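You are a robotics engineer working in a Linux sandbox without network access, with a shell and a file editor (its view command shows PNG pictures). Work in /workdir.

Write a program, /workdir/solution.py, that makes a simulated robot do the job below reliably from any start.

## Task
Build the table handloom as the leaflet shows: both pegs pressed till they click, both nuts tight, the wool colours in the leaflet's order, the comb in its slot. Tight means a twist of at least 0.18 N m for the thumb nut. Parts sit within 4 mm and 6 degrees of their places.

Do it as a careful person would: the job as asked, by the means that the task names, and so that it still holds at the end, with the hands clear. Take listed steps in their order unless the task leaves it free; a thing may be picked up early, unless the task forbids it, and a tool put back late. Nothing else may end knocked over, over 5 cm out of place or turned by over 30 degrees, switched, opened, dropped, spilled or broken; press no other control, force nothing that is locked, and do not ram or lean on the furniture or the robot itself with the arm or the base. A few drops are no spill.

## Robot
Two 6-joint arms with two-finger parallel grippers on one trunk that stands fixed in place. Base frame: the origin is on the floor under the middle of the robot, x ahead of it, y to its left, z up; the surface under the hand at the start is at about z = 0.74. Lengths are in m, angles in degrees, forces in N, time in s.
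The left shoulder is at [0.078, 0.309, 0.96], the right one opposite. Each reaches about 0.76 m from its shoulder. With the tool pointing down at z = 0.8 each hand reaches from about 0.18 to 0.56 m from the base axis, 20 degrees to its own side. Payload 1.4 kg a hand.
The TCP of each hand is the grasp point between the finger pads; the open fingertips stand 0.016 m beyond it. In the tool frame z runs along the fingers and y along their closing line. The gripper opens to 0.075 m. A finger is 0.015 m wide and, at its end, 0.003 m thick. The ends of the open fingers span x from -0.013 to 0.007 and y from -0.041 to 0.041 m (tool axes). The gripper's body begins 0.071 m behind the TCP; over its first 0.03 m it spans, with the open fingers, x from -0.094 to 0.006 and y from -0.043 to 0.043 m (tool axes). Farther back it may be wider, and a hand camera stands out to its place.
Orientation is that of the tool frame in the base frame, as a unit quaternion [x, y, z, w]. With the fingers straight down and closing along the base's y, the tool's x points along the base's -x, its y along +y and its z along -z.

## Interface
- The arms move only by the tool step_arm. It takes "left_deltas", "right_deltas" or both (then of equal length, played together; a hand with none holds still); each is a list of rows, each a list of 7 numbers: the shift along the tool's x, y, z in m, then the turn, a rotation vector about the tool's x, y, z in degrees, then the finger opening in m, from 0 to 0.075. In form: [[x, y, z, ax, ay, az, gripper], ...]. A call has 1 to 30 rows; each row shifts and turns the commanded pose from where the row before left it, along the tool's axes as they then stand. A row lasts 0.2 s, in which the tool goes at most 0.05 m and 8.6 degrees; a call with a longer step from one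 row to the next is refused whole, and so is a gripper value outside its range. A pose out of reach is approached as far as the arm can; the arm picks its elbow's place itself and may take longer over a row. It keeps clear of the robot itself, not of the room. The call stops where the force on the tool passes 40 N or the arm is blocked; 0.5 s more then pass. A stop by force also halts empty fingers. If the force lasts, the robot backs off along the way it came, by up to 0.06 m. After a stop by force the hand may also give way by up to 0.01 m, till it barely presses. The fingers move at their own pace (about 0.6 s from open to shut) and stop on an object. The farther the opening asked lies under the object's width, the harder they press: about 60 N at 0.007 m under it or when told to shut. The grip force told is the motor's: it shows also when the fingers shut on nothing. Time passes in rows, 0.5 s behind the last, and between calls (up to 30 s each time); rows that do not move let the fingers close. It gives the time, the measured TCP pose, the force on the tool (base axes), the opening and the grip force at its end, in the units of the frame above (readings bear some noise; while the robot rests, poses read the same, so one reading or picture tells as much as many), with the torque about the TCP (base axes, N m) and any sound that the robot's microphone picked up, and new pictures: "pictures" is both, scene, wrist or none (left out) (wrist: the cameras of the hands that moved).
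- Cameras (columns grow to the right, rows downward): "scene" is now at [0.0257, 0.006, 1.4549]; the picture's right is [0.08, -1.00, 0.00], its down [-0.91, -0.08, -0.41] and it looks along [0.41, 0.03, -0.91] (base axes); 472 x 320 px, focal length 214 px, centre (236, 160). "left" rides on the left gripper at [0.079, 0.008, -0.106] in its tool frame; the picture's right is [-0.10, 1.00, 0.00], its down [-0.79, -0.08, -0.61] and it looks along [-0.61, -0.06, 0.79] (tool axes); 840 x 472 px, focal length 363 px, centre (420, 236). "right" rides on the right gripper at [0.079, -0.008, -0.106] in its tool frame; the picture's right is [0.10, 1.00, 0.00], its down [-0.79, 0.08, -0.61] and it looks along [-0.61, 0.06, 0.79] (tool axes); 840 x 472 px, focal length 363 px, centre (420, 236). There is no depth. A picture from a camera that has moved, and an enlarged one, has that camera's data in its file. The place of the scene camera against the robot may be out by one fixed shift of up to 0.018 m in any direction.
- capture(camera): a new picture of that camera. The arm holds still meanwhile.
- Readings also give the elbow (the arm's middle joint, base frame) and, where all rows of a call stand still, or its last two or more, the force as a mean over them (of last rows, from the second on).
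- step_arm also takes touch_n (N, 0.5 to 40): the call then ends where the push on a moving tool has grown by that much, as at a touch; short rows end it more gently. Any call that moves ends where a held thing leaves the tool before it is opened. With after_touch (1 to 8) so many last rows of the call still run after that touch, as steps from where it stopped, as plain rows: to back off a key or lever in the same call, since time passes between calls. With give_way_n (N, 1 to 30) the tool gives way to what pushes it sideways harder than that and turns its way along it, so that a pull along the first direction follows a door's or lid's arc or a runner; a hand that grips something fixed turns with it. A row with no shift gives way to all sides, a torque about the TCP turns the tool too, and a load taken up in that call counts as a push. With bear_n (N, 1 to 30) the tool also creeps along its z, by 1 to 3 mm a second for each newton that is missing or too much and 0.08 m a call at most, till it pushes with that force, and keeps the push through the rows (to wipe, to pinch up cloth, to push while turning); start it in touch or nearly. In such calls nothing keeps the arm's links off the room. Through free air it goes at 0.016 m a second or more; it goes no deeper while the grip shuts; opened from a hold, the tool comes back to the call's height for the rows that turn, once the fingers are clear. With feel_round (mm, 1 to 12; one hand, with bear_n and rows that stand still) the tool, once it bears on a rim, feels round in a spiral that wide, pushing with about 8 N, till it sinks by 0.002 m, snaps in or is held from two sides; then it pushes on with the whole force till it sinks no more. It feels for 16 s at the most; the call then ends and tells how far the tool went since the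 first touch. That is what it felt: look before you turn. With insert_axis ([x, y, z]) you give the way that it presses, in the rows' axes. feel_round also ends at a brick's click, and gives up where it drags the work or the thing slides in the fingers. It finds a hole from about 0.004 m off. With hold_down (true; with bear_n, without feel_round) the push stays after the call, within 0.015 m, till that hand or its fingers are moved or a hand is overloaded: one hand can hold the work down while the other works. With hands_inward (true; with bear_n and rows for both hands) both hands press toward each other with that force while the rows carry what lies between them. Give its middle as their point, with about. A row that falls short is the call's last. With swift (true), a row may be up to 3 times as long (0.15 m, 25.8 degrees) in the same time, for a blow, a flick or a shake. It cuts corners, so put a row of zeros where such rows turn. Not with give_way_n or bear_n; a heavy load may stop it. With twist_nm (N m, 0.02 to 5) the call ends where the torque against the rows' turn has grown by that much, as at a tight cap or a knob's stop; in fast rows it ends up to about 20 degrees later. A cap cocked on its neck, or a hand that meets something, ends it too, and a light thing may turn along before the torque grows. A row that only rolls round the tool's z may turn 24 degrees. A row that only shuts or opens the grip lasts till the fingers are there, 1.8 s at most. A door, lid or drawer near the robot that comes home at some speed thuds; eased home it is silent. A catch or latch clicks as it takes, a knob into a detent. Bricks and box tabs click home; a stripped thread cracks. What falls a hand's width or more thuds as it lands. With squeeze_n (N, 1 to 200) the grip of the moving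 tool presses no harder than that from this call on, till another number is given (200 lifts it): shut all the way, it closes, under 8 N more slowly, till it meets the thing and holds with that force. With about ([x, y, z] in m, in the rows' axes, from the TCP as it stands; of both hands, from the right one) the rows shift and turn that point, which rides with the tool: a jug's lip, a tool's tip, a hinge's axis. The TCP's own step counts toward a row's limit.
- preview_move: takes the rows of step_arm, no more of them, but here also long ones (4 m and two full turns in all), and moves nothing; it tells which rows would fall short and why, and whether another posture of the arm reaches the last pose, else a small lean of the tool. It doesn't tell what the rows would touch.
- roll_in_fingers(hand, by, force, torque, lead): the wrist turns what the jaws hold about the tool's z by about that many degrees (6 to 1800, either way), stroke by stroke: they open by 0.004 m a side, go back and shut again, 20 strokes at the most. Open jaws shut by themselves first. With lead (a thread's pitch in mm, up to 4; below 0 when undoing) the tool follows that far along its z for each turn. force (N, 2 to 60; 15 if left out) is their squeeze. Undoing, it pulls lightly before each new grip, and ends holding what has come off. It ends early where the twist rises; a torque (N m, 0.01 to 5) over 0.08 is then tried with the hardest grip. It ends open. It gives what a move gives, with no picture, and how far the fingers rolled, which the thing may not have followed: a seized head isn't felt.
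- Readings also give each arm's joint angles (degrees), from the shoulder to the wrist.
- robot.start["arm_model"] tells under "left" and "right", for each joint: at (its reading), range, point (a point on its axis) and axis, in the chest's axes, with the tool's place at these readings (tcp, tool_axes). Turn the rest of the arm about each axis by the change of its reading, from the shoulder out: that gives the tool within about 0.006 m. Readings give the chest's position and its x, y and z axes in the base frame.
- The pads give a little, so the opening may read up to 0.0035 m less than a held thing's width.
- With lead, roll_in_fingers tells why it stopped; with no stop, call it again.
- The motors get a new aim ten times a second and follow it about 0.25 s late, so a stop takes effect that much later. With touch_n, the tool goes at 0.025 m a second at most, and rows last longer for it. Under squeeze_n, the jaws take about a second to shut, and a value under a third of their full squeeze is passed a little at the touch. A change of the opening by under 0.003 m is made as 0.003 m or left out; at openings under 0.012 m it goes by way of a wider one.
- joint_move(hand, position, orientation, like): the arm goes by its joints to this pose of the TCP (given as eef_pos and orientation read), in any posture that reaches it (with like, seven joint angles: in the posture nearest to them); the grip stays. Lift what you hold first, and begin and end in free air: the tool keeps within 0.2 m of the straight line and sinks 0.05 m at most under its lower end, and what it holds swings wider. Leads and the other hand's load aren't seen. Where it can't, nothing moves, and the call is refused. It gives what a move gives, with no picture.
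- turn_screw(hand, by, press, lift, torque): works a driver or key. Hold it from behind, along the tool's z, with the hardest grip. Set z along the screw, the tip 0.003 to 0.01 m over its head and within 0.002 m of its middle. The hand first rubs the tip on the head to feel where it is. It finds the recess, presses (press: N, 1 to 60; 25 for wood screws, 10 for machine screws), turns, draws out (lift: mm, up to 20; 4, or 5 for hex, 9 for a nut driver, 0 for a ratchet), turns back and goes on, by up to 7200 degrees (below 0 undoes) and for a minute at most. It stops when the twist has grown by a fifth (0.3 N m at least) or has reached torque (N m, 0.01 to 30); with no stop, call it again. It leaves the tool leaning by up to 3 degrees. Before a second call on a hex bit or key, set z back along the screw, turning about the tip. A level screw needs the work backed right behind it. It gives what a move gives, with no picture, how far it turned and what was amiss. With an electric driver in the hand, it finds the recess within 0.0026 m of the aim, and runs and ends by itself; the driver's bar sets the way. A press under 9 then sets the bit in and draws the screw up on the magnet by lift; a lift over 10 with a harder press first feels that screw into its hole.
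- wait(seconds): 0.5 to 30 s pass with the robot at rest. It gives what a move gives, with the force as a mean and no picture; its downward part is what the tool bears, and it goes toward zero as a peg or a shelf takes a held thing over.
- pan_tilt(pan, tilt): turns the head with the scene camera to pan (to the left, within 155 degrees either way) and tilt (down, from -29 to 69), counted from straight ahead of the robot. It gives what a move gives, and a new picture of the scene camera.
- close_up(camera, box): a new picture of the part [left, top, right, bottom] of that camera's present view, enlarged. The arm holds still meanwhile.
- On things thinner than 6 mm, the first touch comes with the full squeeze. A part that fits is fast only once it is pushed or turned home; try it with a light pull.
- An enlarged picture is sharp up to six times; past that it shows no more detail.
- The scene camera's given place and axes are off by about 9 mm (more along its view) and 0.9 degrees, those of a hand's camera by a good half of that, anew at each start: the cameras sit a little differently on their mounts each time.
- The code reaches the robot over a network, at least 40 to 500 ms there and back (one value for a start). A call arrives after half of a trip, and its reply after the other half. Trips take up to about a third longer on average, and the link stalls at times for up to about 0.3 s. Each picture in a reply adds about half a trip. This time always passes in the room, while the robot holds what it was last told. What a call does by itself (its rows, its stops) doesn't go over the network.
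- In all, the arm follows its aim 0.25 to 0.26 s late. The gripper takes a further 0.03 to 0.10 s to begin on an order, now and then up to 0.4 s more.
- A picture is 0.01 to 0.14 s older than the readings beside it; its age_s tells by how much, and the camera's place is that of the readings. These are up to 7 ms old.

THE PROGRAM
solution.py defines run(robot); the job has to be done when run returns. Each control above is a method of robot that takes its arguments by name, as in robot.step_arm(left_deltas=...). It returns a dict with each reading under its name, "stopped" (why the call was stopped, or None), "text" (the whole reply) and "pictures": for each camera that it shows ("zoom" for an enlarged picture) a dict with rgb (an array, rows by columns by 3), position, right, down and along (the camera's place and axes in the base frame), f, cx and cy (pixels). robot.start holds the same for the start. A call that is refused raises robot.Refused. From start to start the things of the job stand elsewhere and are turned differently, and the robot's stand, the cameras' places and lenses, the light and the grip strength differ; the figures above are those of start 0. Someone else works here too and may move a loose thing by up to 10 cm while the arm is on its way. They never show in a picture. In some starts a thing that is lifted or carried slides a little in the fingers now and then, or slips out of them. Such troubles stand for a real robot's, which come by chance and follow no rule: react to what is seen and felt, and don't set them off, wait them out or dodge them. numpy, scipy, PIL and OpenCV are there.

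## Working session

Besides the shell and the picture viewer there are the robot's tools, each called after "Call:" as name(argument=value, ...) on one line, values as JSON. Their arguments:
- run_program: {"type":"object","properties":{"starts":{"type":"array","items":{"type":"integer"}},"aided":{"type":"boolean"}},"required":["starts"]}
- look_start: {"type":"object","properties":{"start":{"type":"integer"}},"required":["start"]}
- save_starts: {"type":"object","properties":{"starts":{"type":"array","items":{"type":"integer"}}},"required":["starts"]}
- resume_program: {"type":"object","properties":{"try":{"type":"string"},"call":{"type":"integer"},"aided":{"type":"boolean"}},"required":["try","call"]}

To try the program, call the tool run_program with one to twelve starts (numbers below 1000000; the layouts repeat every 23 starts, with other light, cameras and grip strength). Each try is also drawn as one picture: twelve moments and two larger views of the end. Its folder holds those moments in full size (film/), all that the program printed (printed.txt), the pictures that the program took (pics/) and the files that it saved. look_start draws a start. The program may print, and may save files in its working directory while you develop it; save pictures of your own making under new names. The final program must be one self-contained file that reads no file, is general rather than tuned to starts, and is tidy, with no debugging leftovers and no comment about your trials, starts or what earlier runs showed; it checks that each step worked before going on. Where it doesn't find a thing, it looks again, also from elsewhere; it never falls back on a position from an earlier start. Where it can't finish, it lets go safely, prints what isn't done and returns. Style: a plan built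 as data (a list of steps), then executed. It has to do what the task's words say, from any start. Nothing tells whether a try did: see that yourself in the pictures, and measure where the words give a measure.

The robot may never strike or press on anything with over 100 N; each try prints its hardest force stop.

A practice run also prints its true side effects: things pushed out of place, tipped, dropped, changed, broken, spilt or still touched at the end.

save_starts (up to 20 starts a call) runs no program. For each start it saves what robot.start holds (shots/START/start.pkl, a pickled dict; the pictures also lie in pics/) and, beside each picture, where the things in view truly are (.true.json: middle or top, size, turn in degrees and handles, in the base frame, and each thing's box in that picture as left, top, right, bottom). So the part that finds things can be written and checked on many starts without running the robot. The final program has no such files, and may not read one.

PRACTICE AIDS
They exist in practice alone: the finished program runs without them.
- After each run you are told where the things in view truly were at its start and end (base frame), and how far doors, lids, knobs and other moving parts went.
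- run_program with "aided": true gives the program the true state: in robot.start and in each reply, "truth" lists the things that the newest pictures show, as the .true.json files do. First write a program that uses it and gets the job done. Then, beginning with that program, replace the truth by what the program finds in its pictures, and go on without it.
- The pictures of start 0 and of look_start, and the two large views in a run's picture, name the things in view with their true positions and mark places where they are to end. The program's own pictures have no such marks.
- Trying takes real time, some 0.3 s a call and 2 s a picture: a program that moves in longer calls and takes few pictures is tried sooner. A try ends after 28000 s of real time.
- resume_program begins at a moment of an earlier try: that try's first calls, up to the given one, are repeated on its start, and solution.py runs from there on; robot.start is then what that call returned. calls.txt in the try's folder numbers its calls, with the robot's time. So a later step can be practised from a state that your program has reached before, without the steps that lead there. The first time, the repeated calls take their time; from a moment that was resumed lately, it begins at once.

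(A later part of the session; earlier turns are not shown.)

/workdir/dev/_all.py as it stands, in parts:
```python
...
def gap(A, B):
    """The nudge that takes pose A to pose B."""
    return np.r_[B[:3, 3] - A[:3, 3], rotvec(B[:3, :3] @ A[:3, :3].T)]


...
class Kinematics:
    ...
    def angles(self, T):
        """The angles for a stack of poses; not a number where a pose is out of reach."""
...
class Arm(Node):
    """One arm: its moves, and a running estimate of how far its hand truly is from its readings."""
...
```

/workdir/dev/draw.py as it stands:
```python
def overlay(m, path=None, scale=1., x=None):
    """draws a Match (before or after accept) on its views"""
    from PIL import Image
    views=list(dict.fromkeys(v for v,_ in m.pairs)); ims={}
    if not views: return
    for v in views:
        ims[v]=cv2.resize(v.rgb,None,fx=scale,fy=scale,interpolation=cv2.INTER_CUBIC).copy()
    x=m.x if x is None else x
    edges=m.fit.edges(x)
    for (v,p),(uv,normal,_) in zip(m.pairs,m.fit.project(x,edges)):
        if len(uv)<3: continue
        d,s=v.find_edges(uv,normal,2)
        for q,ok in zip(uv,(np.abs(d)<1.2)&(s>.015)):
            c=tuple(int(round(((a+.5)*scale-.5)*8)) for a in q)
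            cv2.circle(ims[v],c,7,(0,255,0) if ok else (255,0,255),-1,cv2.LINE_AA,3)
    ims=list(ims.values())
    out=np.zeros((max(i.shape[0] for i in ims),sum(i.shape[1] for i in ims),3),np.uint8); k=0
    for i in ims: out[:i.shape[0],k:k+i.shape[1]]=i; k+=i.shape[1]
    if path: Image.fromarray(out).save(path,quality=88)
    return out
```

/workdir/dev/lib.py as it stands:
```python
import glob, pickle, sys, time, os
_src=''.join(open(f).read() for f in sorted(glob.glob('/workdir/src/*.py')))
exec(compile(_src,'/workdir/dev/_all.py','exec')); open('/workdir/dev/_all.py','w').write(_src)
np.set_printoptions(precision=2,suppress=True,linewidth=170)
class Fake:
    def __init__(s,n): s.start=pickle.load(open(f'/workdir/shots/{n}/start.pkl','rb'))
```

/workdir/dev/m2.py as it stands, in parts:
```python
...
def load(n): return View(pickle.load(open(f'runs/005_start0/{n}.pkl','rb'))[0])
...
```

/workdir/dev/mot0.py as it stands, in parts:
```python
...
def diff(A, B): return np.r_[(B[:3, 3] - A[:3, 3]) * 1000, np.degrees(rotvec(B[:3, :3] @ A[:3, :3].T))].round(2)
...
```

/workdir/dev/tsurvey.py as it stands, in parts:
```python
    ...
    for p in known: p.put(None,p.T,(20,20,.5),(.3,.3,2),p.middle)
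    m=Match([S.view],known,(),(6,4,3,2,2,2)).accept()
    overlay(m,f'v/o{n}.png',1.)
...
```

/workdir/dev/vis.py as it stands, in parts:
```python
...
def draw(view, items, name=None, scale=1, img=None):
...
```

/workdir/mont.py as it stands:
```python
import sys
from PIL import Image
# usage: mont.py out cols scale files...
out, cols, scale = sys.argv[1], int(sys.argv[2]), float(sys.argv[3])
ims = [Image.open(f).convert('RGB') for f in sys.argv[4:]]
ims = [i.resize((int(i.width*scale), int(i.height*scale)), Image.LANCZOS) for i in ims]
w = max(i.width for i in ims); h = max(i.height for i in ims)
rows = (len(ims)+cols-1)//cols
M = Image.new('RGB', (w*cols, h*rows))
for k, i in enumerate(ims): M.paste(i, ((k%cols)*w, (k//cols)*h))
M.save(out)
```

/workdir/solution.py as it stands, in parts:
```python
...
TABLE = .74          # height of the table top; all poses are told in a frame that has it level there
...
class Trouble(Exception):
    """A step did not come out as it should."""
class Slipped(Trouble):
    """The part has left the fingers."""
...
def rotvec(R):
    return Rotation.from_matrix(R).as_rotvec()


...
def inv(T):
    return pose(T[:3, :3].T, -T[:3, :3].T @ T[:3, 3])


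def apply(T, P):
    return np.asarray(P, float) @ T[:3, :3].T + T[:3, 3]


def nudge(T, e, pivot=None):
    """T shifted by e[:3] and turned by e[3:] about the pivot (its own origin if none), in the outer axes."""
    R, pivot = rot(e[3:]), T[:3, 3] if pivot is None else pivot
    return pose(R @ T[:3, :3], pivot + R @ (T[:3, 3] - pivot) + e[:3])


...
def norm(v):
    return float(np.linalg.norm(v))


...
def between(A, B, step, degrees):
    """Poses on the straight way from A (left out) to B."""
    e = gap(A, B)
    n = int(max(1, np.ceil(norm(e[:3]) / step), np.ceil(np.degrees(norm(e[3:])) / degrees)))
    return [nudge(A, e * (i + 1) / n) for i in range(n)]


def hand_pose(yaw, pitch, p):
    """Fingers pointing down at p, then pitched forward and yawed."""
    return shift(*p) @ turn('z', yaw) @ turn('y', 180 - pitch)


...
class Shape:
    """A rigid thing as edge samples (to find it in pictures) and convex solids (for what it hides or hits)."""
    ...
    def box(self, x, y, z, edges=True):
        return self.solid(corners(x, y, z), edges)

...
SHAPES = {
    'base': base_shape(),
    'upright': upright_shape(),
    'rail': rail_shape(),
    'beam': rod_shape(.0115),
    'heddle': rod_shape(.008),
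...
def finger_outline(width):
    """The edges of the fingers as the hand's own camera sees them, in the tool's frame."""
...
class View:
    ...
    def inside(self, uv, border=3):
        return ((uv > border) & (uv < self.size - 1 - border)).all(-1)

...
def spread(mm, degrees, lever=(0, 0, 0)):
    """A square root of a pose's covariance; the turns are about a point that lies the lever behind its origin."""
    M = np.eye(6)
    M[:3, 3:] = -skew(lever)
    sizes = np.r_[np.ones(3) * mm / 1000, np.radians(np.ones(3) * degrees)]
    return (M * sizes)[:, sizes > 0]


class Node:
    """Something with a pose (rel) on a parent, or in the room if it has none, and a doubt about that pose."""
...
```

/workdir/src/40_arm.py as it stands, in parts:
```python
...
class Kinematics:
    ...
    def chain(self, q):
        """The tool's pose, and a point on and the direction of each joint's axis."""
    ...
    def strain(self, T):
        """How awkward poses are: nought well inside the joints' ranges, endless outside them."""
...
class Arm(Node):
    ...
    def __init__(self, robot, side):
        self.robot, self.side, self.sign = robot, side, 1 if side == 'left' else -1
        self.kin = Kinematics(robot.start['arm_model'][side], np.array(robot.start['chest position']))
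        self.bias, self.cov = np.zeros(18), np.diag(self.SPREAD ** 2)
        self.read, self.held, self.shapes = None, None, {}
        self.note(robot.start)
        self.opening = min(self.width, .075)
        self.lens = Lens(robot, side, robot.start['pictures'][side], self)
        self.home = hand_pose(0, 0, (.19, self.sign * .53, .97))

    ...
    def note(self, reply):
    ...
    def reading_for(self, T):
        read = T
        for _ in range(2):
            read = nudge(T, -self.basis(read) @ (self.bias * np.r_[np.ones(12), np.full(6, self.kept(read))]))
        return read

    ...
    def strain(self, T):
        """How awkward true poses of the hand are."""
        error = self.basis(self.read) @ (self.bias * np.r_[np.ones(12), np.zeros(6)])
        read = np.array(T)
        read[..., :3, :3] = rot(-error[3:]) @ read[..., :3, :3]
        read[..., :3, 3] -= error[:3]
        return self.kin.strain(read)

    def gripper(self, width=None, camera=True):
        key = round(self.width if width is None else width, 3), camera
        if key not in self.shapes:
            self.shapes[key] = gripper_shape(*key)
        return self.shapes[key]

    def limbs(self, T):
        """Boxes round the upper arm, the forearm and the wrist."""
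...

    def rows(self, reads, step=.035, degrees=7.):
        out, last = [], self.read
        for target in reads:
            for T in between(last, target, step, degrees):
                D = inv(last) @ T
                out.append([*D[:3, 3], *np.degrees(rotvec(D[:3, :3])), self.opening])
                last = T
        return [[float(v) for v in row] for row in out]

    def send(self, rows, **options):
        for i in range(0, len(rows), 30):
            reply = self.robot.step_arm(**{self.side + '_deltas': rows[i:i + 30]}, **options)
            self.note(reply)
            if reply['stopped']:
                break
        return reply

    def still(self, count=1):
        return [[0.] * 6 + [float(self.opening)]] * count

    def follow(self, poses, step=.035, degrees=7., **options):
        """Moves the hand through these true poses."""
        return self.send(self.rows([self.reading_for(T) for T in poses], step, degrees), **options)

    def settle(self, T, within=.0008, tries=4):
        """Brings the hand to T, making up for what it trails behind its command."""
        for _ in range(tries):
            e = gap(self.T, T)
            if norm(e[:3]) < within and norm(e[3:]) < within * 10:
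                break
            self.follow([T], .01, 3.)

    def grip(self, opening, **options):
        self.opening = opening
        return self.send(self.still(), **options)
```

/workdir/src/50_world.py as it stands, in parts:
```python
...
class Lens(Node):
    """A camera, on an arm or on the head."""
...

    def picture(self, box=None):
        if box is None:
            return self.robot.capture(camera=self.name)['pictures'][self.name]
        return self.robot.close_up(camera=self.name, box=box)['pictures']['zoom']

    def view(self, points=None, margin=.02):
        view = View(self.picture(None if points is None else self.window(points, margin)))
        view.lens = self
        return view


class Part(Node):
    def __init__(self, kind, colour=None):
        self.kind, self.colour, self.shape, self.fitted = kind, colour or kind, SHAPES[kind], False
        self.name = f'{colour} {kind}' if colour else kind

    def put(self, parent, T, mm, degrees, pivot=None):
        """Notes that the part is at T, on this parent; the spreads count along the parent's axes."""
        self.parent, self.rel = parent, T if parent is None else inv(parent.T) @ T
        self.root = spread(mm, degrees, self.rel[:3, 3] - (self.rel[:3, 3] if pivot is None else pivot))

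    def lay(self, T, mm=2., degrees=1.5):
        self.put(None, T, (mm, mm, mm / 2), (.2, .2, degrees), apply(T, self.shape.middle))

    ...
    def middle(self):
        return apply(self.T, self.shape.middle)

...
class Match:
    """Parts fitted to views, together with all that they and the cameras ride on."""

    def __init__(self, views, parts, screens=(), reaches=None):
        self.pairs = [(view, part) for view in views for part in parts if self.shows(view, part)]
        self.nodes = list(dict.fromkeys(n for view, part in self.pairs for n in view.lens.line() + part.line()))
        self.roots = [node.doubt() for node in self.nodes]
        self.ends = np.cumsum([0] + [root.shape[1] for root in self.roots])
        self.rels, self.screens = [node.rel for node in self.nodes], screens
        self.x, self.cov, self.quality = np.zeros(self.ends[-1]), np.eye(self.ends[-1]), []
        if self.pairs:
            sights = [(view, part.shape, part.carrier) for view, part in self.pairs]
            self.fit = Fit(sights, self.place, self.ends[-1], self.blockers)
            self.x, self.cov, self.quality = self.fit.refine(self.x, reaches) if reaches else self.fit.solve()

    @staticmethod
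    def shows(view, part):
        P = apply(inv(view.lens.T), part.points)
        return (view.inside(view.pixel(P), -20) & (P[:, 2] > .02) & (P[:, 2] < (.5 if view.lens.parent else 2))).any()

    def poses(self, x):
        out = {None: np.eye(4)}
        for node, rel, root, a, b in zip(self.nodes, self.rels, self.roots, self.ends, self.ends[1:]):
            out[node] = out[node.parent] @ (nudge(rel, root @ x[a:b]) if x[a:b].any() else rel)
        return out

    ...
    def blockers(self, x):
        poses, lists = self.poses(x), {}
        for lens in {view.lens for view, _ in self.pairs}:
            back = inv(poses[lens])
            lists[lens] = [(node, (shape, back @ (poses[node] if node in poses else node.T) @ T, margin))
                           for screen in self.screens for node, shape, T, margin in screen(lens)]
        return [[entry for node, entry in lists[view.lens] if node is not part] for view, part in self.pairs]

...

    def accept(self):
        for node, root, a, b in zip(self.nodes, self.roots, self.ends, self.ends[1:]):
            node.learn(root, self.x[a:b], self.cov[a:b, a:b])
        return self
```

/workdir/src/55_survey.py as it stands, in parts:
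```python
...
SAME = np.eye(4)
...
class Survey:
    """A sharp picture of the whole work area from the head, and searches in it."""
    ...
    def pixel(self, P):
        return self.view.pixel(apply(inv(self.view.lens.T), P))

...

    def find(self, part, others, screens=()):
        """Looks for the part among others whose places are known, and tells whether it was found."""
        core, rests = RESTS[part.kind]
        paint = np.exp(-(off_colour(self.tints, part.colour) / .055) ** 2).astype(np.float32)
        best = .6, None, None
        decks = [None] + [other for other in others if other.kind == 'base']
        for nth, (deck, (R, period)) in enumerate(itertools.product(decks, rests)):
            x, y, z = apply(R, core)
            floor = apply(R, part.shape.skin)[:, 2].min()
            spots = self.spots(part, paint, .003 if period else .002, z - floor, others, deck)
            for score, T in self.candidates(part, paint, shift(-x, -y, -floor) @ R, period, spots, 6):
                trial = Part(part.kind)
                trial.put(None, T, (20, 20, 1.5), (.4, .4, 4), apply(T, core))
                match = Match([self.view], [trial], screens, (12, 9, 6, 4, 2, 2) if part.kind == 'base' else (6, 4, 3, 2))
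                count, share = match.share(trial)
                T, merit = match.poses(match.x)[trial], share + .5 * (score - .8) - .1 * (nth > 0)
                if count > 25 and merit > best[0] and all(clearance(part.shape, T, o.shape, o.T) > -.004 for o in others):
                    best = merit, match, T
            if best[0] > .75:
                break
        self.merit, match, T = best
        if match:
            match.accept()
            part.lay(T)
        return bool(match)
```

```bash
cd /workdir; cat > dev/t.py <<'E'
exec(open('/workdir/dev/lib.py').read())
a=Arm(Fake(0),'right')
log=pickle.load(open(sorted(glob.glob('runs/*_start0/log.pkl'))[-1],'rb'))
T0=log[0][1]
np.set_printoptions(precision=1)
for tag,c,r,f,t in log:
    print(tag,gap(T0,c)[:3]*1e3,gap(c,r)[:3]*1e3,np.round(np.degrees(a.kin.angles(r)-a.kin.angles(c))*100).astype(int),f)
E
python dev/t.py
```

```text
start [0. 0. 0.] [-1.8  0.3  0.3] [ 17 -22  17  16  -2   5] [-1.9 -1.1 -0.6]
wait [0. 0. 0.] [-1.7  0.3  0.5] [ 16 -21  12  21  -2   4] [-0.8 -0.6 -1.1]
ramp0 [1. 0. 0.] [-1.9  0.9  1. ] [ 27 -28  13  16 -10  12] [-0.2 -0.9 -0.1]
ramp0 [2. 0. 0.] [-1.3 -0.3 -0.5] [  5 -17  30  -4  -2  16] [-1.8 -1.  -0.9]
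ramp0 [3. 0. 0.] [-2.9  0.4 -0.5] [ 27 -37  57  -9 -10  24] [-1.4 -1.  -0.6]
ramp0 [4. 0. 0.] [-2.  1.  1.] [ 30 -38  30  -2 -18  25] [-0.7 -0.6 -0.1]
ramp0 [5. 0. 0.] [-1.7  0.9  1.1] [ 31 -32  19   6 -29  23] [-1.1 -0.6 -1.1]
ramp0 [6. 0. 0.] [-2.1  0.6  0.8] [ 30 -41  38  -4 -29  23] [-0.5 -0.4 -0.4]
ramp0 [7. 0. 0.] [-1.8  1.1  0.2] [ 34 -27  34 -14 -31  26] [-2.7 -0.9  0.1]
ramp0 [6. 0. 0.] [-0.9  1.1  0.4] [ 27 -12   9  -4 -27  20] [-0.7 -0.5  0.1]
ramp0 [5. 0. 0.] [-0.5  1.7  0.1] [ 27   1   0 -11 -17  23] [1.7 0.9 0.1]
ramp0 [4. 0. 0.] [0.5 1.2 0.1] [ 16  25 -36  15 -16   1] [ 0.8 -0.5  0.1]
ramp0 [3. 0. 0.] [-0.9  0.2 -2.1] [ 12  15  20 -11  -7  -2] [0.9 0.1 1. ]
ramp0 [2. 0. 0.] [-0.7  0.6 -1.6] [15 21  1  3 -9  2] [1.3 0.4 1.1]
ramp0 [1. 0. 0.] [ 0.3  0.6 -1.6] [  7  39 -22   8  -5  -5] [ 1.1 -0.1  0.4]
ramp0 [0. 0. 0.] [-0.5 -0.3 -1.4] [  2  14   6   5  -2 -10] [ 0.9  0.9 -1.4]
ramp1 [0. 1. 0.] [-0.6 -0.6 -1.5] [ -1  10  14   2   2 -23] [-1.5 -1.3 -0.5]
ramp1 [0. 2. 0.] [-1.4 -0.5 -1.3] [  7  -4  28   3  -2 -16] [0.1 1.1 0.4]
ramp1 [0. 3. 0.] [-1.4 -0.7 -1.2] [  4  -7  29   4   0 -19] [-1.1 -1.   0.2]
ramp1 [0. 4. 0.] [-1.8 -0.9 -0.6] [  0 -23  36   8  10  -9] [-1.4 -0.3  0.6]
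ramp1 [0. 5. 0.] [-2.1 -1.4 -0.8] [ -4 -33  54   0  12 -12] [-1.4 -0.8 -0.1]
ramp1 [0. 6. 0.] [-1.7 -1.4  0. ] [ -4 -46  60 -13   5 -14] [-0.5  0.  -0.8]
ramp1 [0. 7. 0.] [-1.4 -1.5  0.1] [ -6 -51  67 -27   3 -17] [-0.9 -1.1 -0.2]
ramp1 [0. 6. 0.] [-1.2 -0.7  0.2] [  2 -38  49 -20  -1 -10] [-1.1  0.4 -0.2]
ramp1 [0. 5. 0.] [-0.7 -0.3  0. ] [  3 -24  35 -22  -5   2] [-0.2  0.9 -0.2]
ramp1 [0. 4. 0.] [-0.5  0.3  0.1] [  9 -15  21 -17 -11  18] [ 0.6  1.1 -0.2]
ramp1 [0. 3. 0.] [-0.5  1.  -0.3] [ 17   3   3  -7 -11  25] [-0.1  0.   0.2]
ramp1 [0. 2. 0.] [-0.2  0.9 -0.6] [ 18  11  -2  -7 -22  24] [0.  0.4 0.7]
ramp1 [0. 1. 0.] [-0.2  2.  -0.6] [ 32  24 -18  -3 -29  36] [0.2 0.4 0.8]
ramp1 [0. 0. 0.] [-1.3  1.8 -1.9] [ 42  21  11 -12 -42  45] [ 1.6 -0.5  0.5]
ramp2 [0. 0. 1.] [-1.3  0.9 -3.2] [ 34  27  28 -22 -46  37] [ 0.1  0.  -0.5]
ramp2 [0. 0. 2.] [-1.3  1.3 -3.5] [ 39  33  27 -27 -48  41] [-0.8 -0.4 -2. ]
ramp2 [0. 0. 3.] [-1.1  1.2 -3.7] [ 36  36  28 -31 -47  39] [ 1.2  0.1 -0.3]
ramp2 [0. 0. 4.] [-1.   1.1 -3.5] [ 29  33  28 -31 -33  35] [ 0.3  1.7 -1.6]
ramp2 [0. 0. 5.] [-1.3  0.3 -3.6] [ 20  28  34 -20 -22  17] [ 0.   0.4 -0.8]
ramp2 [0. 0. 6.] [-1.1  0.7 -3.3] [ 23  35  18 -11 -24  20] [-0.4 -0.3 -0.6]
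ramp2 [0. 0. 7.] [-0.8  0.8 -3.8] [ 24  35  33 -37 -27  20] [-0.8 -0.2  0.2]
ramp2 [0. 0. 6.] [-0.9  1.2 -2.6] [ 31  24  23 -26 -34  25] [1.1 1.1 1.3]
ramp2 [0. 0. 5.] [-0.6  0.8 -1.9] [ 24  22   9 -11 -30  19] [0.9 0.5 0.2]
ramp2 [0. 0. 4.] [-0.5  0.4 -1.8] [ 18  19  11 -10 -27  13] [1.4 1.5 0.6]
ramp2 [0. 0. 3.] [-1.3  1.3 -1.4] [ 36  11  12  -5 -33  16] [ 2.9  1.  -0.1]
ramp2 [0. 0. 2.] [-1.5 -0.4 -2.3] [ 17  14  21   9 -32  12] [ 0.4 -0.7  1. ]
ramp2 [0. 0. 1.] [-1.1 -0.1 -1.4] [ 14   9  10  11 -23  12] [0.4 0.8 0.3]
ramp2 [0. 0. 0.] [-0.5  0.2 -0.3] [ 17   0   5   1 -29   9] [ 0.4  0.5 -0.3]
rand [0.5 1.2 0.5] [-1.1 -1.  -0.8] [  6 -23  47 -17 -24  -1] [0.8 0.5 0.8]
rand [-2.   1.4  0.7] [-0.7 -0.9 -2.5] [  2  12  31 -13 -16   1] [0.  1.7 0.1]
rand [-0.8  0.9  0.5] [-1.5 -0.9 -2.3] [  8  -2  47 -15 -19   6] [-0.6 -0.2  0.1]
rand [0.4 0.  0.8] [-2.1 -0.2 -2.2] [ 21  -7  51 -13 -26  17] [-0.4 -0.8 -1.1]
rand [-1.1 -0.2 -0.7] [-0.6  0.2 -0.6] [ 16  10  -6  16 -27  12] [ 0.  -0.5  0.6]
rand [ 0.9  0.1 -0.4] [-2.2 -0.3 -0.9] [ 23 -24  44  -2 -33  29] [-0.7 -0.2  1.1]
rand [-1.2 -0.4  0. ] [-0.   0.2 -1. ] [ 13  11   7 -12 -27   5] [0.5 0.5 0. ]
rand [-0.4  1.9  1.5] [-0.5 -0.4 -1. ] [  3  -7  31 -21 -12   0] [-0.4 -0.4 -0.1]
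rand [-4.1 -2.8 -0.3] [-0.5  0.  -2.4] [ 12  26  13  -9 -21   9] [1.  1.1 0.3]
rand [-0.6  0.3  0.3] [-1.  -1.4  0.6] [ -3 -51  59 -27 -18   4] [-0.9 -0.5  0.5]
rand [ 3.2 -1.7 -0.6] [-3.3  0.2 -0.5] [ 38 -50  76 -19 -40  27] [-1.  -0.6  0.1]
rand [3.1 1.  1. ] [-1.4  0.8  0.3] [ 24 -35  47 -35 -15   6] [-2.6 -0.5 -1. ]
dither [-0.8 -2.5  0.3] [-1.  -0.4 -1.9] [  0   3  31 -12  12 -20] [-0.5  0.2  0.3]
dither [ 0.2 -1.8 -1. ] [ 0.3 -0.8 -0.8] [-9 14 -5  7 -6  4] [-1.4 -1.1 -0.2]
dither [-0.1 -1.4 -0.1] [-1.3  0.8 -0.8] [ 23  10  -3  20 -10  -3] [-1.6 -0.9 -0.8]
dither [ 0.1  0.1 -0.8] [-0.   0.6  1.1] [ 5 -9 -9  5  8 -4] [-0.4 -0.2 -0.2]
dither [0.9 1.3 0.5] [-0.9  0.1 -0.9] [ 11   0  16  -1 -10  -3] [1.3 0.5 0.2]
dither [-1.2  1.1 -0.8] [-0.1  0.3 -0.5] [  6  24 -27  28  -4  -6] [ 0.1  0.1 -0.8]
dither [ 1.3 -1.6  1.4] [-1.6  1.3 -0.5] [23 -6 15  0  8  2] [3.  1.1 0.2]
dither [-0.  -1.9 -0.5] [-0.7  0.6 -1.2] [ 10  18  -2   7   7 -11] [-0.3  0.9  0.4]
dither [ 0.1  0.4 -1.5] [-1.1  0.9 -0.3] [ 10 -12  26 -19  19   4] [-0.9 -0.3 -1. ]
dither [-1.7  0.3 -0.7] [-1.  -0.1 -0.8] [  5  -7  23  -5   6 -16] [-1.3 -0.4  0. ]
dither [ 0.4  1.1 -2.5] [-0.9  0.4  1.8] [ 14 -37  14   1  -4 -24] [-0.9 -0.3  0.8]
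dither [ 0.4  1.8 -0.4] [-1.9  1.6  0.6] [ 32 -31  30 -13   1  -6] [-0.5  0.1  0.1]
oneway [-1.2  1.1  0.4] [-1.5  1.8 -1. ] [ 12  34 -37  49  53 -19] [1.3 2.  1. ]
oneway [ 1.3 -0.5 -2.2] [-2.6  2.  -0.8] [ 36 -18  40 -17  19  -8] [3.  1.8 0.3]
oneway [-0.2 -0.7  1.2] [-2.4  2.1 -1.5] [ 32  37 -36  64  19  18] [1.1 1.2 0.6]
oneway [ 0.3 -2.4 -1.8] [-1.2  1.2 -1.3] [ 15  32 -26  37  18  11] [1.1 0.4 0.1]
oneway [ 1.3  1.  -1. ] [-2.2  1.2 -1.8] [ 19  33 -22  55  28  -5] [-0.1  1.3  0.4]
oneway [-0.   0.7  0.7] [-2.5  2.  -1.5] [30 14  4 20 25 14] [-0.2  0.9  0. ]
oneway [ 1.3  0.4 -0.1] [-1.8  0.8 -0.9] [  7  20 -23  53  36   9] [2.3 1.5 0.9]
oneway [-0.4  1.6 -3.4] [-1.9  0.6 -1.2] [  9  29 -31  67  30  -2] [2.1 0.5 0.9]
oneway [-0.2  0.  -2.1] [-1.7  0.8 -2. ] [  1  23   0  22  56 -19] [ 0.6 -0.5  0.2]
oneway [ 0.5 -1.   1.3] [-2.3  1.1 -2.2] [ 18  32 -12  45  25   5] [ 0.2  0.5 -0.2]
oneway [-0.2  1.   1.8] [-2.4  0.8 -1.2] [ 16 -16  44 -11  25   0] [1.7 0.6 0.7]
oneway [ 0.6 -1.3 -2.3] [-1.4  0.6 -0.6] [21  5 -1 21 -9 -4] [-0.3  0.7  0.2]
```

```bash
cd /workdir; python - <<'E'
s=open('/workdir/src/40_arm.py').read()
i=s.index('    # Moves')
s=s[:i]+'''    # Moves

    def rows(self, reads, step=.035, degrees=7.):
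        """The rows that take the command through these readings."""
        out = []
        for target in reads:
            for T in between(self.aim, target, step, degrees):
                D = inv(self.aim) @ T
                out.append([float(v) for v in (*D[:3, 3], *np.degrees(rotvec(D[:3, :3])), self.opening)])
                self.aim = T
        return out

    def still(self, count=1):
        return [[0.] * 6 + [float(self.opening)]] * count

    def send(self, rows, free=False, **options):
        for i in range(0, len(rows), 30):
            reply = self.robot.step_arm(**{self.side + '_deltas': rows[i:i + 30]}, **options)
            if reply['stopped']:
                break
        self.after(reply, free, reply['stopped'] or 'bear_n' in options)
        return reply

    def after(self, reply, free=False, lost=False):
        """Takes in a reply. The aim is where the hand would rest if nothing touched it."""
        self.note(reply)
        e = gap(self.aim, self.read)
        self.aim = self.read if lost else nudge(self.aim, e * (.6 if norm(e[:3]) < .004 else .9) * free)

    def follow(self, poses, step=.035, degrees=7., free=True, **options):
        """Moves the hand through these true poses."""
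        return self.send(self.rows([self.reading_for(T) for T in poses], step, degrees), free, **options)

    def settle(self, T, within=.001, tries=4):
        """Brings the hand to T, making up for what it trails behind its command."""
        for _ in range(tries):
            self.follow([T], .012, 3.)
            e = gap(self.T, T)
            if norm(e[:2]) < within and abs(e[2]) < 1.5 * within:
                break

    def grip(self, opening, **options):
        self.opening = opening
        return self.send(self.still(), **options)


'''
s=s.replace("""        self.opening = min(self.width, .075)
""","""        self.opening, self.aim = min(self.width, .075), self.read
""")
open('/workdir/src/40_arm.py','w').write(s)

s=open('/workdir/src/50_world.py').read()
s=s.replace("""    def __init__(self, views, parts, screens=(), reaches=None):
        self.pairs = [(view, part) for view in views for part in parts if self.shows(view, part)]
""","""    def __init__(self, pairs, screens=None, reaches=None):
        self.pairs = pairs
""")
i=s.index("    @staticmethod\n    def shows"); j=s.index("    def poses")
s=s[:i]+s[j:]
s=s.replace("for screen in self.screens for node, shape, T, margin in screen(lens)]","for node, shape, T, margin in self.screens(lens)]").replace("self.ends[-1], self.blockers)","self.ends[-1], screens and self.blockers)")
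s=s.replace("""    def picture(self, box=None):""","""    def shows(self, view, part):
        P = apply(inv(self.T), part.points)
        return (view.inside(view.pixel(P), -20) & (P[:, 2] > .02) & (P[:, 2] < (.45 if self.parent else 2))).any()

    def picture(self, box=None):""")
s=s.replace("""    def __init__(self, kind, colour=None):
        self.kind, self.colour, self.shape, self.fitted = kind, colour or kind, SHAPES[kind], False
""","""    def __init__(self, kind, colour=None, shape=None):
        self.kind, self.colour, self.shape, self.fitted = kind, colour or kind, shape or SHAPES[kind], False
""")
open('/workdir/src/50_world.py','w').write(s)
s=open('/workdir/src/55_survey.py').read()
s=s.replace("Match([self.view], [trial], screens,","Match([(self.view, trial)], screens,").replace("others, screens=()):","others, screens=None):")
open('/workdir/src/55_survey.py','w').write(s)
E
sed -i 's/Match(\[S.view\],known,(),/Match([(S.view,p) for p in known],None,/' dev/tsurvey.py
cat > src/60_bench.py <<'E'
# ---------------------------------------------------------------- the bench

class Obstacles:
    """What an arm has to keep clear of."""

    def __init__(self, entries):
        self.entries = entries
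        self.middles = np.array([apply(T, shape.middle) for shape, T in entries])
        self.radii = np.array([shape.radius for shape, _ in entries])

    def clearance(self, bodies, enough=.03, least=-1.):
        """How far the bodies are from all of them, told only between the least and what is enough."""
        room = enough
        for shape, T in bodies:
            apart = np.linalg.norm(self.middles - apply(T, shape.middle), axis=1) - self.radii - shape.radius
            for i in np.flatnonzero(apart < room):
                room = min(room, clearance(shape, T, *self.entries[i]))
                if room < least:
                    return room
        return room


class Bench:
    """The robot with its picture of the work: it looks, and it moves the hands clear of things."""

    TRUNK = Shape().box((-.2, .12), (-.14, .14), (.5, 1.6), False)
    LEAFLET = Shape().box((.73, .9), (-.25, .3), (TABLE, 1.1), False)

    def __init__(self, robot, kit):
        self.robot, self.rng = robot, np.random.default_rng(0)
        self.arms = [Arm(robot, side) for side in ('left', 'right')]
        self.parts = [Part(*entry) for entry in kit]
        self.base = self.parts[0]
        self.head = self.survey = None

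    def other(self, arm):
        return self.arms[arm is self.arms[0]]

    @property
    def known(self):
        return [part for part in self.parts if part.rel is not None]

    # Looking

    def screens(self, lens):
        """What may stand between a camera and a part."""
        out = [(part, part.shape, SAME, .0005 if part.fitted else .001) for part in self.known]
        for arm in self.arms:
            own = lens.parent is arm
            out.append((arm, arm.gripper(camera=not own), SAME, .0008 if own else .003))
            if not own:
                out += [(arm, shape, inv(arm.T) @ T, 0) for shape, T in arm.limbs(arm.T)]
        return out

    def match(self, views, parts=None):
        pairs = [(view, part) for view in views for part in parts or self.known if view.lens.shows(view, part)]
        return Match(pairs, self.screens)

    def look(self, views, *wanted):
        """Fits what the views show. If the wanted parts are among it, the fit is taken over and returned."""
        match = self.match(views)
        if all(match.sees(part) for part in wanted):
            return match.accept()
        return None

    def take_stock(self, sought):
        """With the hands out of the way, finds these parts anew on the table."""
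        for arm in self.arms:
            self.travel(arm, arm.home)
        first = self.head is None
        if first:
            self.head = Lens(self.robot, 'scene', self.robot.pan_tilt(pan=0, tilt=58)['pictures']['scene'])
        self.survey = Survey(self.head)
        for part in sought:
            part.parent = part.rel = None
        for part in sought:
            self.survey.find(part, self.known, self.screens)
        if first and self.known:
            self.head.root = spread(5, .4)
            for part in self.known:
                part.put(None, part.T, (20, 20, .5), (.3, .3, 2), part.middle)
            Match([(self.survey.view, part) for part in self.known], None, (6, 4, 3, 2, 2, 2)).accept()
            for part in self.known:
                part.lay(part.T)
            self.head.root = Node.root

    def know_hand(self, arm):
        """Finds where the hand's camera sits from how it sees the fingers, then how far the hand is off its readings."""
        own = [part.middle for part in self.known if part.middle[1] * arm.sign > self.base.middle[1] * arm.sign + .15]
        y = np.mean(own, 0)[1] if own else .3 * arm.sign
        self.travel(arm, hand_pose(0, 10, (.4, y, .88)))
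        pairs = []
        for opening in (.02, .075):
            arm.grip(opening)
            fingers = Part('fingers', shape=finger_outline(arm.width))
            fingers.put(arm, arm.T, 0, 0)
            pairs.append((arm.lens.view(), fingers))
        Match(pairs).accept()
        arm.lens.root = Node.root
        self.look([pairs[1][0]])
        x, y, _ = self.base.middle
        self.travel(arm, hand_pose(-25 * arm.sign, 25, (min(x - .1, .46), y + .07 * arm.sign, .87)))
        self.look([arm.lens.view()], self.base)

    # Moving about

    def obstacles(self, arm, *spared):
        other = self.other(arm)
        entries = [(part.shape, part.T) for part in self.known if part not in spared and part.carrier is not arm]
        entries += [(self.TRUNK, SAME), (self.LEAFLET, SAME)]
        if other not in spared:
            entries += [(other.gripper(), other.T)] + other.limbs(other.T)
        return Obstacles(entries)

    def room(self, arm, T, obstacles, least=-1.):
        """How much room the arm, with what it holds, has at T on its way."""
        bodies = [(arm.gripper(), T)] + ([(arm.held.shape, T @ arm.held.rel)] if arm.held else [])
        height = min(apply(U, shape.skin)[:, 2].min() for shape, U in bodies) - TABLE - .03
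        return min(height, obstacles.clearance(bodies + arm.limbs(T)[1:], least=least))

    def route(self, arm, goal):
        """Poses on a free way to the goal, by the joints."""
        obstacles, kin = self.obstacles(arm), arm.kin
        ends = np.array([arm.T, goal])
        q0, q1 = kin.angles(np.array([arm.read, arm.reading_for(goal)]))
        if np.isnan(q0 + q1).any():
            return [goal]
        offsets = np.array([gap(kin.chain(q)[0], T) for q, T in zip((q0, q1), ends)])
        rooms = np.array([self.room(arm, T, obstacles) for T in ends])
        weights = np.array([3, 3, 2.5, 1.3, 1.3, .8])

        def walk(stations):
            q = np.vstack([np.linspace(a, b, int(norm((b - a) * weights) / .13) + 2)[1:] for a, b in zip(stations, stations[1:])])
            return [nudge(kin.chain(a)[0], offsets[0] + (offsets[1] - offsets[0]) * (i + 1) / len(q)) for i, a in enumerate(q)]

        def slack(path):
            least = 1.
            for i in self.rng.permutation(len(path) - 1):
                away = np.linalg.norm(ends[:, :3, 3] - path[i][:3, 3], axis=1)
                needed = min(.022, *(rooms - .002 + .15 * away))
                least = min(least, self.room(arm, path[i], obstacles, needed) - needed)
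                if least < 0:
                    break
            return least

        ways = [[q0, q1]]
        for _ in range(150):
            share = self.rng.choice([0, .3, .5, .7, 1], 2 if self.rng.random() < .6 else 1, False)
            vias = np.array([nudge(kin.chain(q0 + (q1 - q0) * s)[0], np.r_[self.rng.normal((-.03, .01 * arm.sign, .05), .045), 0, 0, 0])
                             for s in np.sort(share)])
            if np.isfinite(kin.strain(vias)).all():
                ways.append([q0, *kin.angles(vias), q1])
        for stations in sorted(ways, key=lambda w: np.linalg.norm(np.diff(w, axis=0) * weights, axis=1).sum()):
            path = walk(stations)
            if slack(path) >= 0:
                return path
        return None

    def travel(self, arm, goal):
        if norm(gap(arm.T, goal) * (1, 1, 1, .2, .2, .2)) < .01:
            return
        path, other = self.route(arm, goal), self.other(arm)
        if path is None and not other.held and norm(gap(other.T, other.home)[:3]) > .05:
            other.follow(self.route(other, other.home) or [other.T])
            path = self.route(arm, goal)
        if path is None:
            raise Trouble(f'the {arm.side} hand has no free way')
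        self.check(arm, arm.follow(path))

    @staticmethod
    def check(arm, reply):
        """Makes sure that a move ran to its end and that the hand still holds what it held."""
        if arm.held and arm.width < arm.grasped - .004:
            raise Slipped(f'the {arm.held.name} has slipped out')
        if reply['stopped']:
            raise Trouble(f'the {arm.side} arm was stopped: {reply["stopped"]}')


E
python - <<'E'
s=open('/workdir/src/50_world.py').read()
s=s.replace("""    def accept(self):""","""    def sees(self, part, lens=None):
        count, share = self.share(part, lens)
        return count >= 20 and share > .5

    def accept(self):""")
open('/workdir/src/50_world.py','w').write(s)
E
cat > dev/hooks.py <<'E'

# ================================================================ development hooks
import pickle, base64, zlib, time, os, sys, traceback
np.set_printoptions(precision=1,suppress=True,linewidth=200)
MM=np.array([1e3,1e3,1e3,57.3,57.3,57.3])
class Counter:
    def __init__(s,robot,n=0): s.r,s.n,s.start,s.Refused=robot,n,robot.start,robot.Refused; s.truth={}
    def __getattr__(s,k):
        if k.startswith('__'): raise AttributeError(k)
        f=getattr(s.r,k)
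        def call(*a,**kw):
            if k!='preview_move': s.n+=1
            try: r=f(*a,**kw)
            except s.Refused as e:
                log('REFUSED',k,str(e)[:300]); raise
            opts={a:b for a,b in kw.items() if 'deltas' not in a and a!='box'}
            if k in('step_arm','roll_in_fingers') and (opts or r['stopped']) or 'sound' in r['text'] or 'heard' in r['text']:
                log('  call',s.n,k,opts,'|',' / '.join(l for l in r['text'].split('\n') if not l.startswith(('left_','right_','chest','head pan','pictures','clock')))[:400])
            s.last=r
            return r
        return call
ROBOT=None; LOG=None; T00=time.time()
def log(*a):
    global LOG
    if LOG is None: LOG=open('log.txt','w')
    print('[%d]'%(ROBOT.n if ROBOT else 0),*a,file=LOG,flush=True)
class Pk(pickle.Pickler):
    def persistent_id(s,o):
        if isinstance(o,Counter): return 'robot'
        if isinstance(o,Shape):
            for k,v in SHAPES.items():
                if v is o: return 'shape:'+k
        if isinstance(o,type) and globals().get(o.__name__) is o: return 'class:'+o.__name__
class Unpk(pickle.Unpickler):
    def persistent_load(s,i): return ROBOT if i=='robot' else SHAPES[i[6:]] if i.startswith('shape:') else globals()[i[6:]]
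def checkpoint(bench,tag):
    for a in bench.arms: a.shapes={}
    for l in [a.lens for a in bench.arms]+[bench.head]:
        if l: l.frame.rgb=None; l.frame.cache={}
    sv=bench.survey; bench.survey=None
    with open('ck_%03d_%s.pkl'%(ROBOT.n,tag),'wb') as f: Pk(f).dump((ROBOT.n,bench))
    bench.survey=sv
    log('=== checkpoint',tag,'real %.0fs cpu %.0fs'%(time.time()-T00,time.process_time()))
def restore(robot):
    global ROBOT
    ROBOT=Counter(robot)
    if not CHECKPOINT: return None
    import io
    ROBOT.n,bench=Unpk(io.BytesIO(zlib.decompress(base64.b64decode(CHECKPOINT)))).load()
    return bench
_look=Bench.look
def look(self,views,*wanted):
    before={n:n.rel for n in self.arms+self.known}
    m=self.match(views); ok=all(m.sees(p) for p in wanted)
    name='%03d'%ROBOT.n
    if m.pairs:
        overlay(m,'o%s.jpg'%name)
        if SAVE_VIEWS:
            pickle.dump([dict(rgb=v.rgb,f=v.f,c=v.c,lens=v.lens.name) for v in views],open('v%s.pkl'%name,'wb')); checkpoint(self,'look')
    if ok: m.accept()
    log('look',name,[v.lens.name for v in views],'OK' if ok else 'FAILED','|',' '.join('%s:%s=%d/%.2f'%(v.lens.name[0],p.name.split()[0],*q) for (v,p),q in zip(m.pairs,m.quality) if q[0]>=15))
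    if ok: log('     ',' '.join('%s%s'%(getattr(n,'side',None) or n.name.split()[0],gap(T,n.rel)*MM) for n,T in before.items() if n in m.nodes and (n in wanted or n in self.arms or n.carrier or n is self.base)))
    return m if ok else None
Bench.look=look
SAVE_VIEWS=False
E
cat > dev/build.py <<'E'
"""usage: build.py [checkpoint.pkl] [extra dev files...]  -> solution.py"""
import glob,sys,base64,zlib
src=''.join(open(f).read() for f in sorted(glob.glob('/workdir/src/*.py')))
args=sys.argv[1:]
if args:
    ck=[a for a in args if a.endswith('.pkl')]
    src+='\nCHECKPOINT=%r\n'%(base64.b64encode(zlib.compress(open(ck[0],'rb').read())).decode() if ck else '')
    for f in ['/workdir/dev/draw.py','/workdir/dev/hooks.py']+[a for a in args if a.endswith('.py')]: src+='\n'+open(f).read()
open('/workdir/solution.py','w').write(src.rstrip()+'\n')
compile(src,'solution.py','exec')
E
cat > dev/p3.py <<'E'
KIT=[('base',),('heddle',)]+[('bobbin',c) for c in 'red blue green yellow black cream'.split()]+[(k,) for k in 'beam beam rail upright upright comb nut nut peg peg'.split()]
_acc=Match.accept
def acc(m):
    if m.pairs and m.pairs[0][1].kind=='fingers':
        l=m.pairs[0][0].lens; T=l.rel; overlay(m,'f%03d.jpg'%ROBOT.n); _acc(m); log('fingers',m.quality,gap(T,l.rel)*MM); return m
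    return _acc(m)
Match.accept=acc
def run(robot):
    restore(robot)
    b=Bench(ROBOT,KIT)
    b.take_stock(b.parts)
    log([p.name for p in b.parts if p.rel is None]); checkpoint(b,'stock')
    for a in b.arms: b.know_hand(a); b.travel(a,a.home)
    checkpoint(b,'hands')
E
python dev/build.py dev/p3.py
```

```text
(no output)
```

Call:
run_program(starts=[0,9], aided=true)

```text
start 0: the program ran to its end; ended at 74 s after 27 calls; force stops 0; side effects: none; picture: runs/011_start0/film.png
truly, at the start (base frame, m): loom base middle [0.548, 0.055, 0.767], turned -99.0 degrees; warp beam middle [0.501, -0.165, 0.757], turned -1.0 degrees; red heddle rod middle [0.501, -0.212, 0.754], turned -1.0 degrees; warp beam middle [0.5, -0.258, 0.757], turned -1.0 degrees; loom upright middle [0.547, 0.465, 0.754], turned -93.0 degrees; loom upright middle [0.537, 0.377, 0.754], turned -93.0 degrees; bobbin rail middle [0.489, 0.286, 0.766], turned -7.0 degrees; red wool bobbin middle [0.604, -0.314, 0.764], turned -91.0 degrees; blue wool bobbin middle [0.444, -0.311, 0.764], turned -91.0 degrees; cream wool bobbin middle [0.523, -0.373, 0.764], turned -91.0 degrees; green wool bobbin middle [0.603, -0.374, 0.764], turned -91.0 degrees; yellow wool bobbin middle [0.443, -0.372, 0.764], turned -91.0 degrees; black wool bobbin middle [0.524, -0.312, 0.764], turned -91.0 degrees; small beating comb middle [0.371, 0.392, 0.755], turned 173.0 degrees; warping peg middle [0.364, -0.31, 0.77], turned -91.0 degrees; thumb nut middle [0.369, 0.496, 0.755], turned -97.0 degrees
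truly, at the end (base frame, m): loom base middle [0.548, 0.055, 0.767], turned -99.0 degrees; warp beam middle [0.501, -0.165, 0.757], turned -1.0 degrees; red heddle rod middle [0.501, -0.212, 0.754], turned -1.0 degrees; warp beam middle [0.5, -0.258, 0.757], turned -1.0 degrees; loom upright middle [0.547, 0.465, 0.754], turned -93.0 degrees; loom upright middle [0.537, 0.377, 0.754], turned -93.0 degrees; bobbin rail middle [0.489, 0.286, 0.766], turned -7.0 degrees; red wool bobbin middle [0.604, -0.314, 0.764], turned -91.0 degrees; blue wool bobbin middle [0.444, -0.311, 0.764], turned -91.0 degrees; cream wool bobbin middle [0.523, -0.373, 0.764], turned -91.0 degrees; green wool bobbin middle [0.603, -0.374, 0.764], turned -91.0 degrees; yellow wool bobbin middle [0.443, -0.372, 0.764], turned -91.0 degrees; black wool bobbin middle [0.524, -0.312, 0.764], turned -91.0 degrees; small beating comb middle [0.371, 0.392, 0.755], turned 173.0 degrees; warping peg middle [0.364, -0.31, 0.77], turned -91.0 degrees; thumb nut middle [0.369, 0.496, 0.755], turned -97.0 degrees

start 9: the program ran to its end; ended at 76 s after 27 calls; force stops 0; side effects: none; picture: runs/011_start9/film.png
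truly, at the start (base frame, m): loom base middle [0.542, 0.082, 0.767], turned -87.0 degrees; warp beam middle [0.49, -0.174, 0.757], turned 0.0 degrees; red heddle rod middle [0.49, -0.22, 0.754], turned 0.0 degrees; warp beam middle [0.491, -0.267, 0.757], turned 0.0 degrees; loom upright middle [0.521, 0.462, 0.754], turned -86.0 degrees; loom upright middle [0.521, 0.374, 0.754], turned -86.0 degrees; bobbin rail middle [0.485, 0.277, 0.766], turned 0.0 degrees; red wool bobbin middle [0.596, -0.32, 0.764], turned -90.0 degrees; blue wool bobbin middle [0.436, -0.321, 0.764], turned -90.0 degrees; cream wool bobbin middle [0.516, -0.381, 0.764], turned -90.0 degrees; yellow wool bobbin middle [0.436, -0.381, 0.764], turned -90.0 degrees; black wool bobbin middle [0.516, -0.321, 0.764], turned -90.0 degrees; small beating comb middle [0.355, 0.368, 0.755], turned 180.0 degrees; warping peg middle [0.356, -0.321, 0.77], turned -90.0 degrees; thumb nut middle [0.34, 0.471, 0.755], turned -90.0 degrees; warping peg middle [0.356, -0.382, 0.77], turned -90.0 degrees
truly, at the end (base frame, m): loom base middle [0.542, 0.082, 0.767], turned -87.0 degrees; warp beam middle [0.49, -0.174, 0.757], turned 0.0 degrees; red heddle rod middle [0.49, -0.22, 0.754], turned 0.0 degrees; warp beam middle [0.491, -0.267, 0.757], turned 0.0 degrees; loom upright middle [0.521, 0.462, 0.754], turned -86.0 degrees; loom upright middle [0.521, 0.374, 0.754], turned -86.0 degrees; bobbin rail middle [0.485, 0.277, 0.766], turned 0.0 degrees; red wool bobbin middle [0.596, -0.32, 0.764], turned -90.0 degrees; blue wool bobbin middle [0.436, -0.321, 0.764], turned -90.0 degrees; cream wool bobbin middle [0.516, -0.381, 0.764], turned -90.0 degrees; green wool bobbin middle [0.596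, -0.381, 0.764], turned -90.0 degrees; yellow wool bobbin middle [0.436, -0.381, 0.764], turned -90.0 degrees; black wool bobbin middle [0.516, -0.321, 0.764], turned -90.0 degrees; small beating comb middle [0.355, 0.368, 0.755], turned 180.0 degrees; warping peg middle [0.356, -0.321, 0.77], turned -90.0 degrees; thumb nut middle [0.34, 0.471, 0.755], turned -90.0 degrees
```

```bash
cd /workdir; cat runs/011*/log.txt; ls runs/011_start0; tail -3 runs/011_start0/calls.txt
```

```text
[9] []
[9] === checkpoint stock real 24s cpu 20s
[14] fingers [(114, 0.5789473684210527), (114, 0.9649122807017544)] [11.5  1.1 -7.  -0.1 -0.   0.2]
[14] look 014 ['left'] OK | l:base=226/0.81 l:rail=335/0.93 l:upright=385/0.91 l:upright=320/0.93 l:comb=185/0.62 l:nut=84/0.98 l:nut=83/1.00
[14]       left[ 7.8 -3.1 -0.7 -0.1  2.9  0.6] base[-0.4 -0.1 -0.2 -0.   0.  -0.3]
[16] look 016 ['left'] OK | l:base=340/0.90 l:heddle=148/0.95 l:blue=118/0.91 l:yellow=113/0.93 l:black=119/0.77 l:beam=179/0.89 l:beam=247/0.86 l:rail=208/0.94
[16]       left[ 2.9  3.3 -0.2  0.9 -0.   0.4] base[ 0.  -0.   0.3  0.   0.   0.2]
[23] fingers [(114, 0.6666666666666666), (114, 0.9736842105263158)] [ 1.3  0.2  2.4 -0.2 -0.2 -0.4]
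[23] look 023 ['right'] OK | r:base=200/0.63 r:heddle=156/0.86 r:red=191/0.87 r:blue=186/0.91 r:green=189/0.89 r:yellow=184/0.96 r:black=189/0.94 r:cream=186/0.95 r:beam=250/0.90 r:beam=172/0.74 r:peg=37/0.43 r:peg=28/0.36
[23]       right[12.2 -8.7  5.4 -3.1 -2.9 -0.7] base[ 0.6 -4.4 -1.4  0.1 -0.   1. ]
[25] look 025 ['right'] OK | r:base=346/0.92 r:heddle=51/0.98 r:beam=100/0.99 r:rail=400/0.90 r:upright=326/0.88 r:upright=351/0.89
[25]       right[-3.1  6.  -3.2 -0.4 -1.1 -1.5] base[ 0.8  3.1  0.7  0.   0.1 -0.7]
[27] === checkpoint hands real 48s cpu 23s
[9] []
[9] === checkpoint stock real 23s cpu 18s
[14] fingers [(114, 0.543859649122807), (114, 0.9122807017543859)] [ 4.7  1.1 -2.2  0.1  0.1  0.4]
[14] look 014 ['left'] OK | l:base=246/0.44 l:rail=287/0.97 l:upright=278/0.90 l:upright=318/0.91 l:comb=124/0.69 l:nut=83/0.98
[14]       left[-0.8 -2.7 -2.5 -0.4  4.8 -1.9] base[-0.5 -0.5 -0.3  0.1  0.  -1. ]
[16] look 016 ['left'] OK | l:base=339/0.65 l:heddle=95/0.55 l:blue=119/0.53 l:yellow=91/0.52 l:black=122/0.48 l:beam=178/0.62 l:beam=213/0.66 l:rail=231/0.72 l:upright=52/0.96
[16]       left[ 2.7  7.7  5.7  0.1  0.4 -0.2] base[ 2.8 -1.5  1.3 -0.   0.   1.2]
[23] fingers [(114, 0.7017543859649122), (114, 0.9649122807017544)] [ 2.1  6.6  0.8  0.1 -0.  -0.5]
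[23] look 023 ['right'] OK | r:base=192/0.71 r:heddle=160/0.89 r:red=191/0.83 r:blue=186/0.92 r:green=189/0.89 r:yellow=185/0.97 r:black=189/0.91 r:cream=173/0.95 r:beam=246/0.87 r:beam=210/0.43 r:peg=25/1.00 r:peg=21/1.00
[23]       right[ 9.5 -2.7  3.9 -0.4 -1.6 -1.4] base[-1.4  1.8 -0.4  0.1 -0.   1.2]
[25] look 025 ['right'] OK | r:base=321/0.88 r:beam=57/0.96 r:rail=435/0.88 r:upright=341/0.87 r:upright=375/0.90
[25]       right[-4.8 -0.  -3.7 -0.6 -0.4  0.3] base[-0.3 -0.3 -0.6 -0.1  0.  -1.1]
[27] === checkpoint hands real 48s cpu 22s
calls.txt
ck_009_stock.pkl
ck_027_hands.pkl
f014.jpg
f023.jpg
film
film.png
log.txt
o014.jpg
o016.jpg
o023.jpg
o025.jpg
pics
printed.txt
solution.py
25 64.3 s capture
26 71.6 s step_arm
27 74.4 s step_arm
```

```bash
cd /workdir; python mont.py v/a.png 1 1 runs/011_start0/f014.jpg runs/011_start9/f014.jpg; python mont.py v/b.png 2 1 runs/011_start0/o023.jpg runs/011_start9/o016.jpg;  python mont.py v/a.png 1 1 runs/011_start0/f014.jpg runs/011_start9/f014.jpg v/b.png
```

```text
(no output)
```

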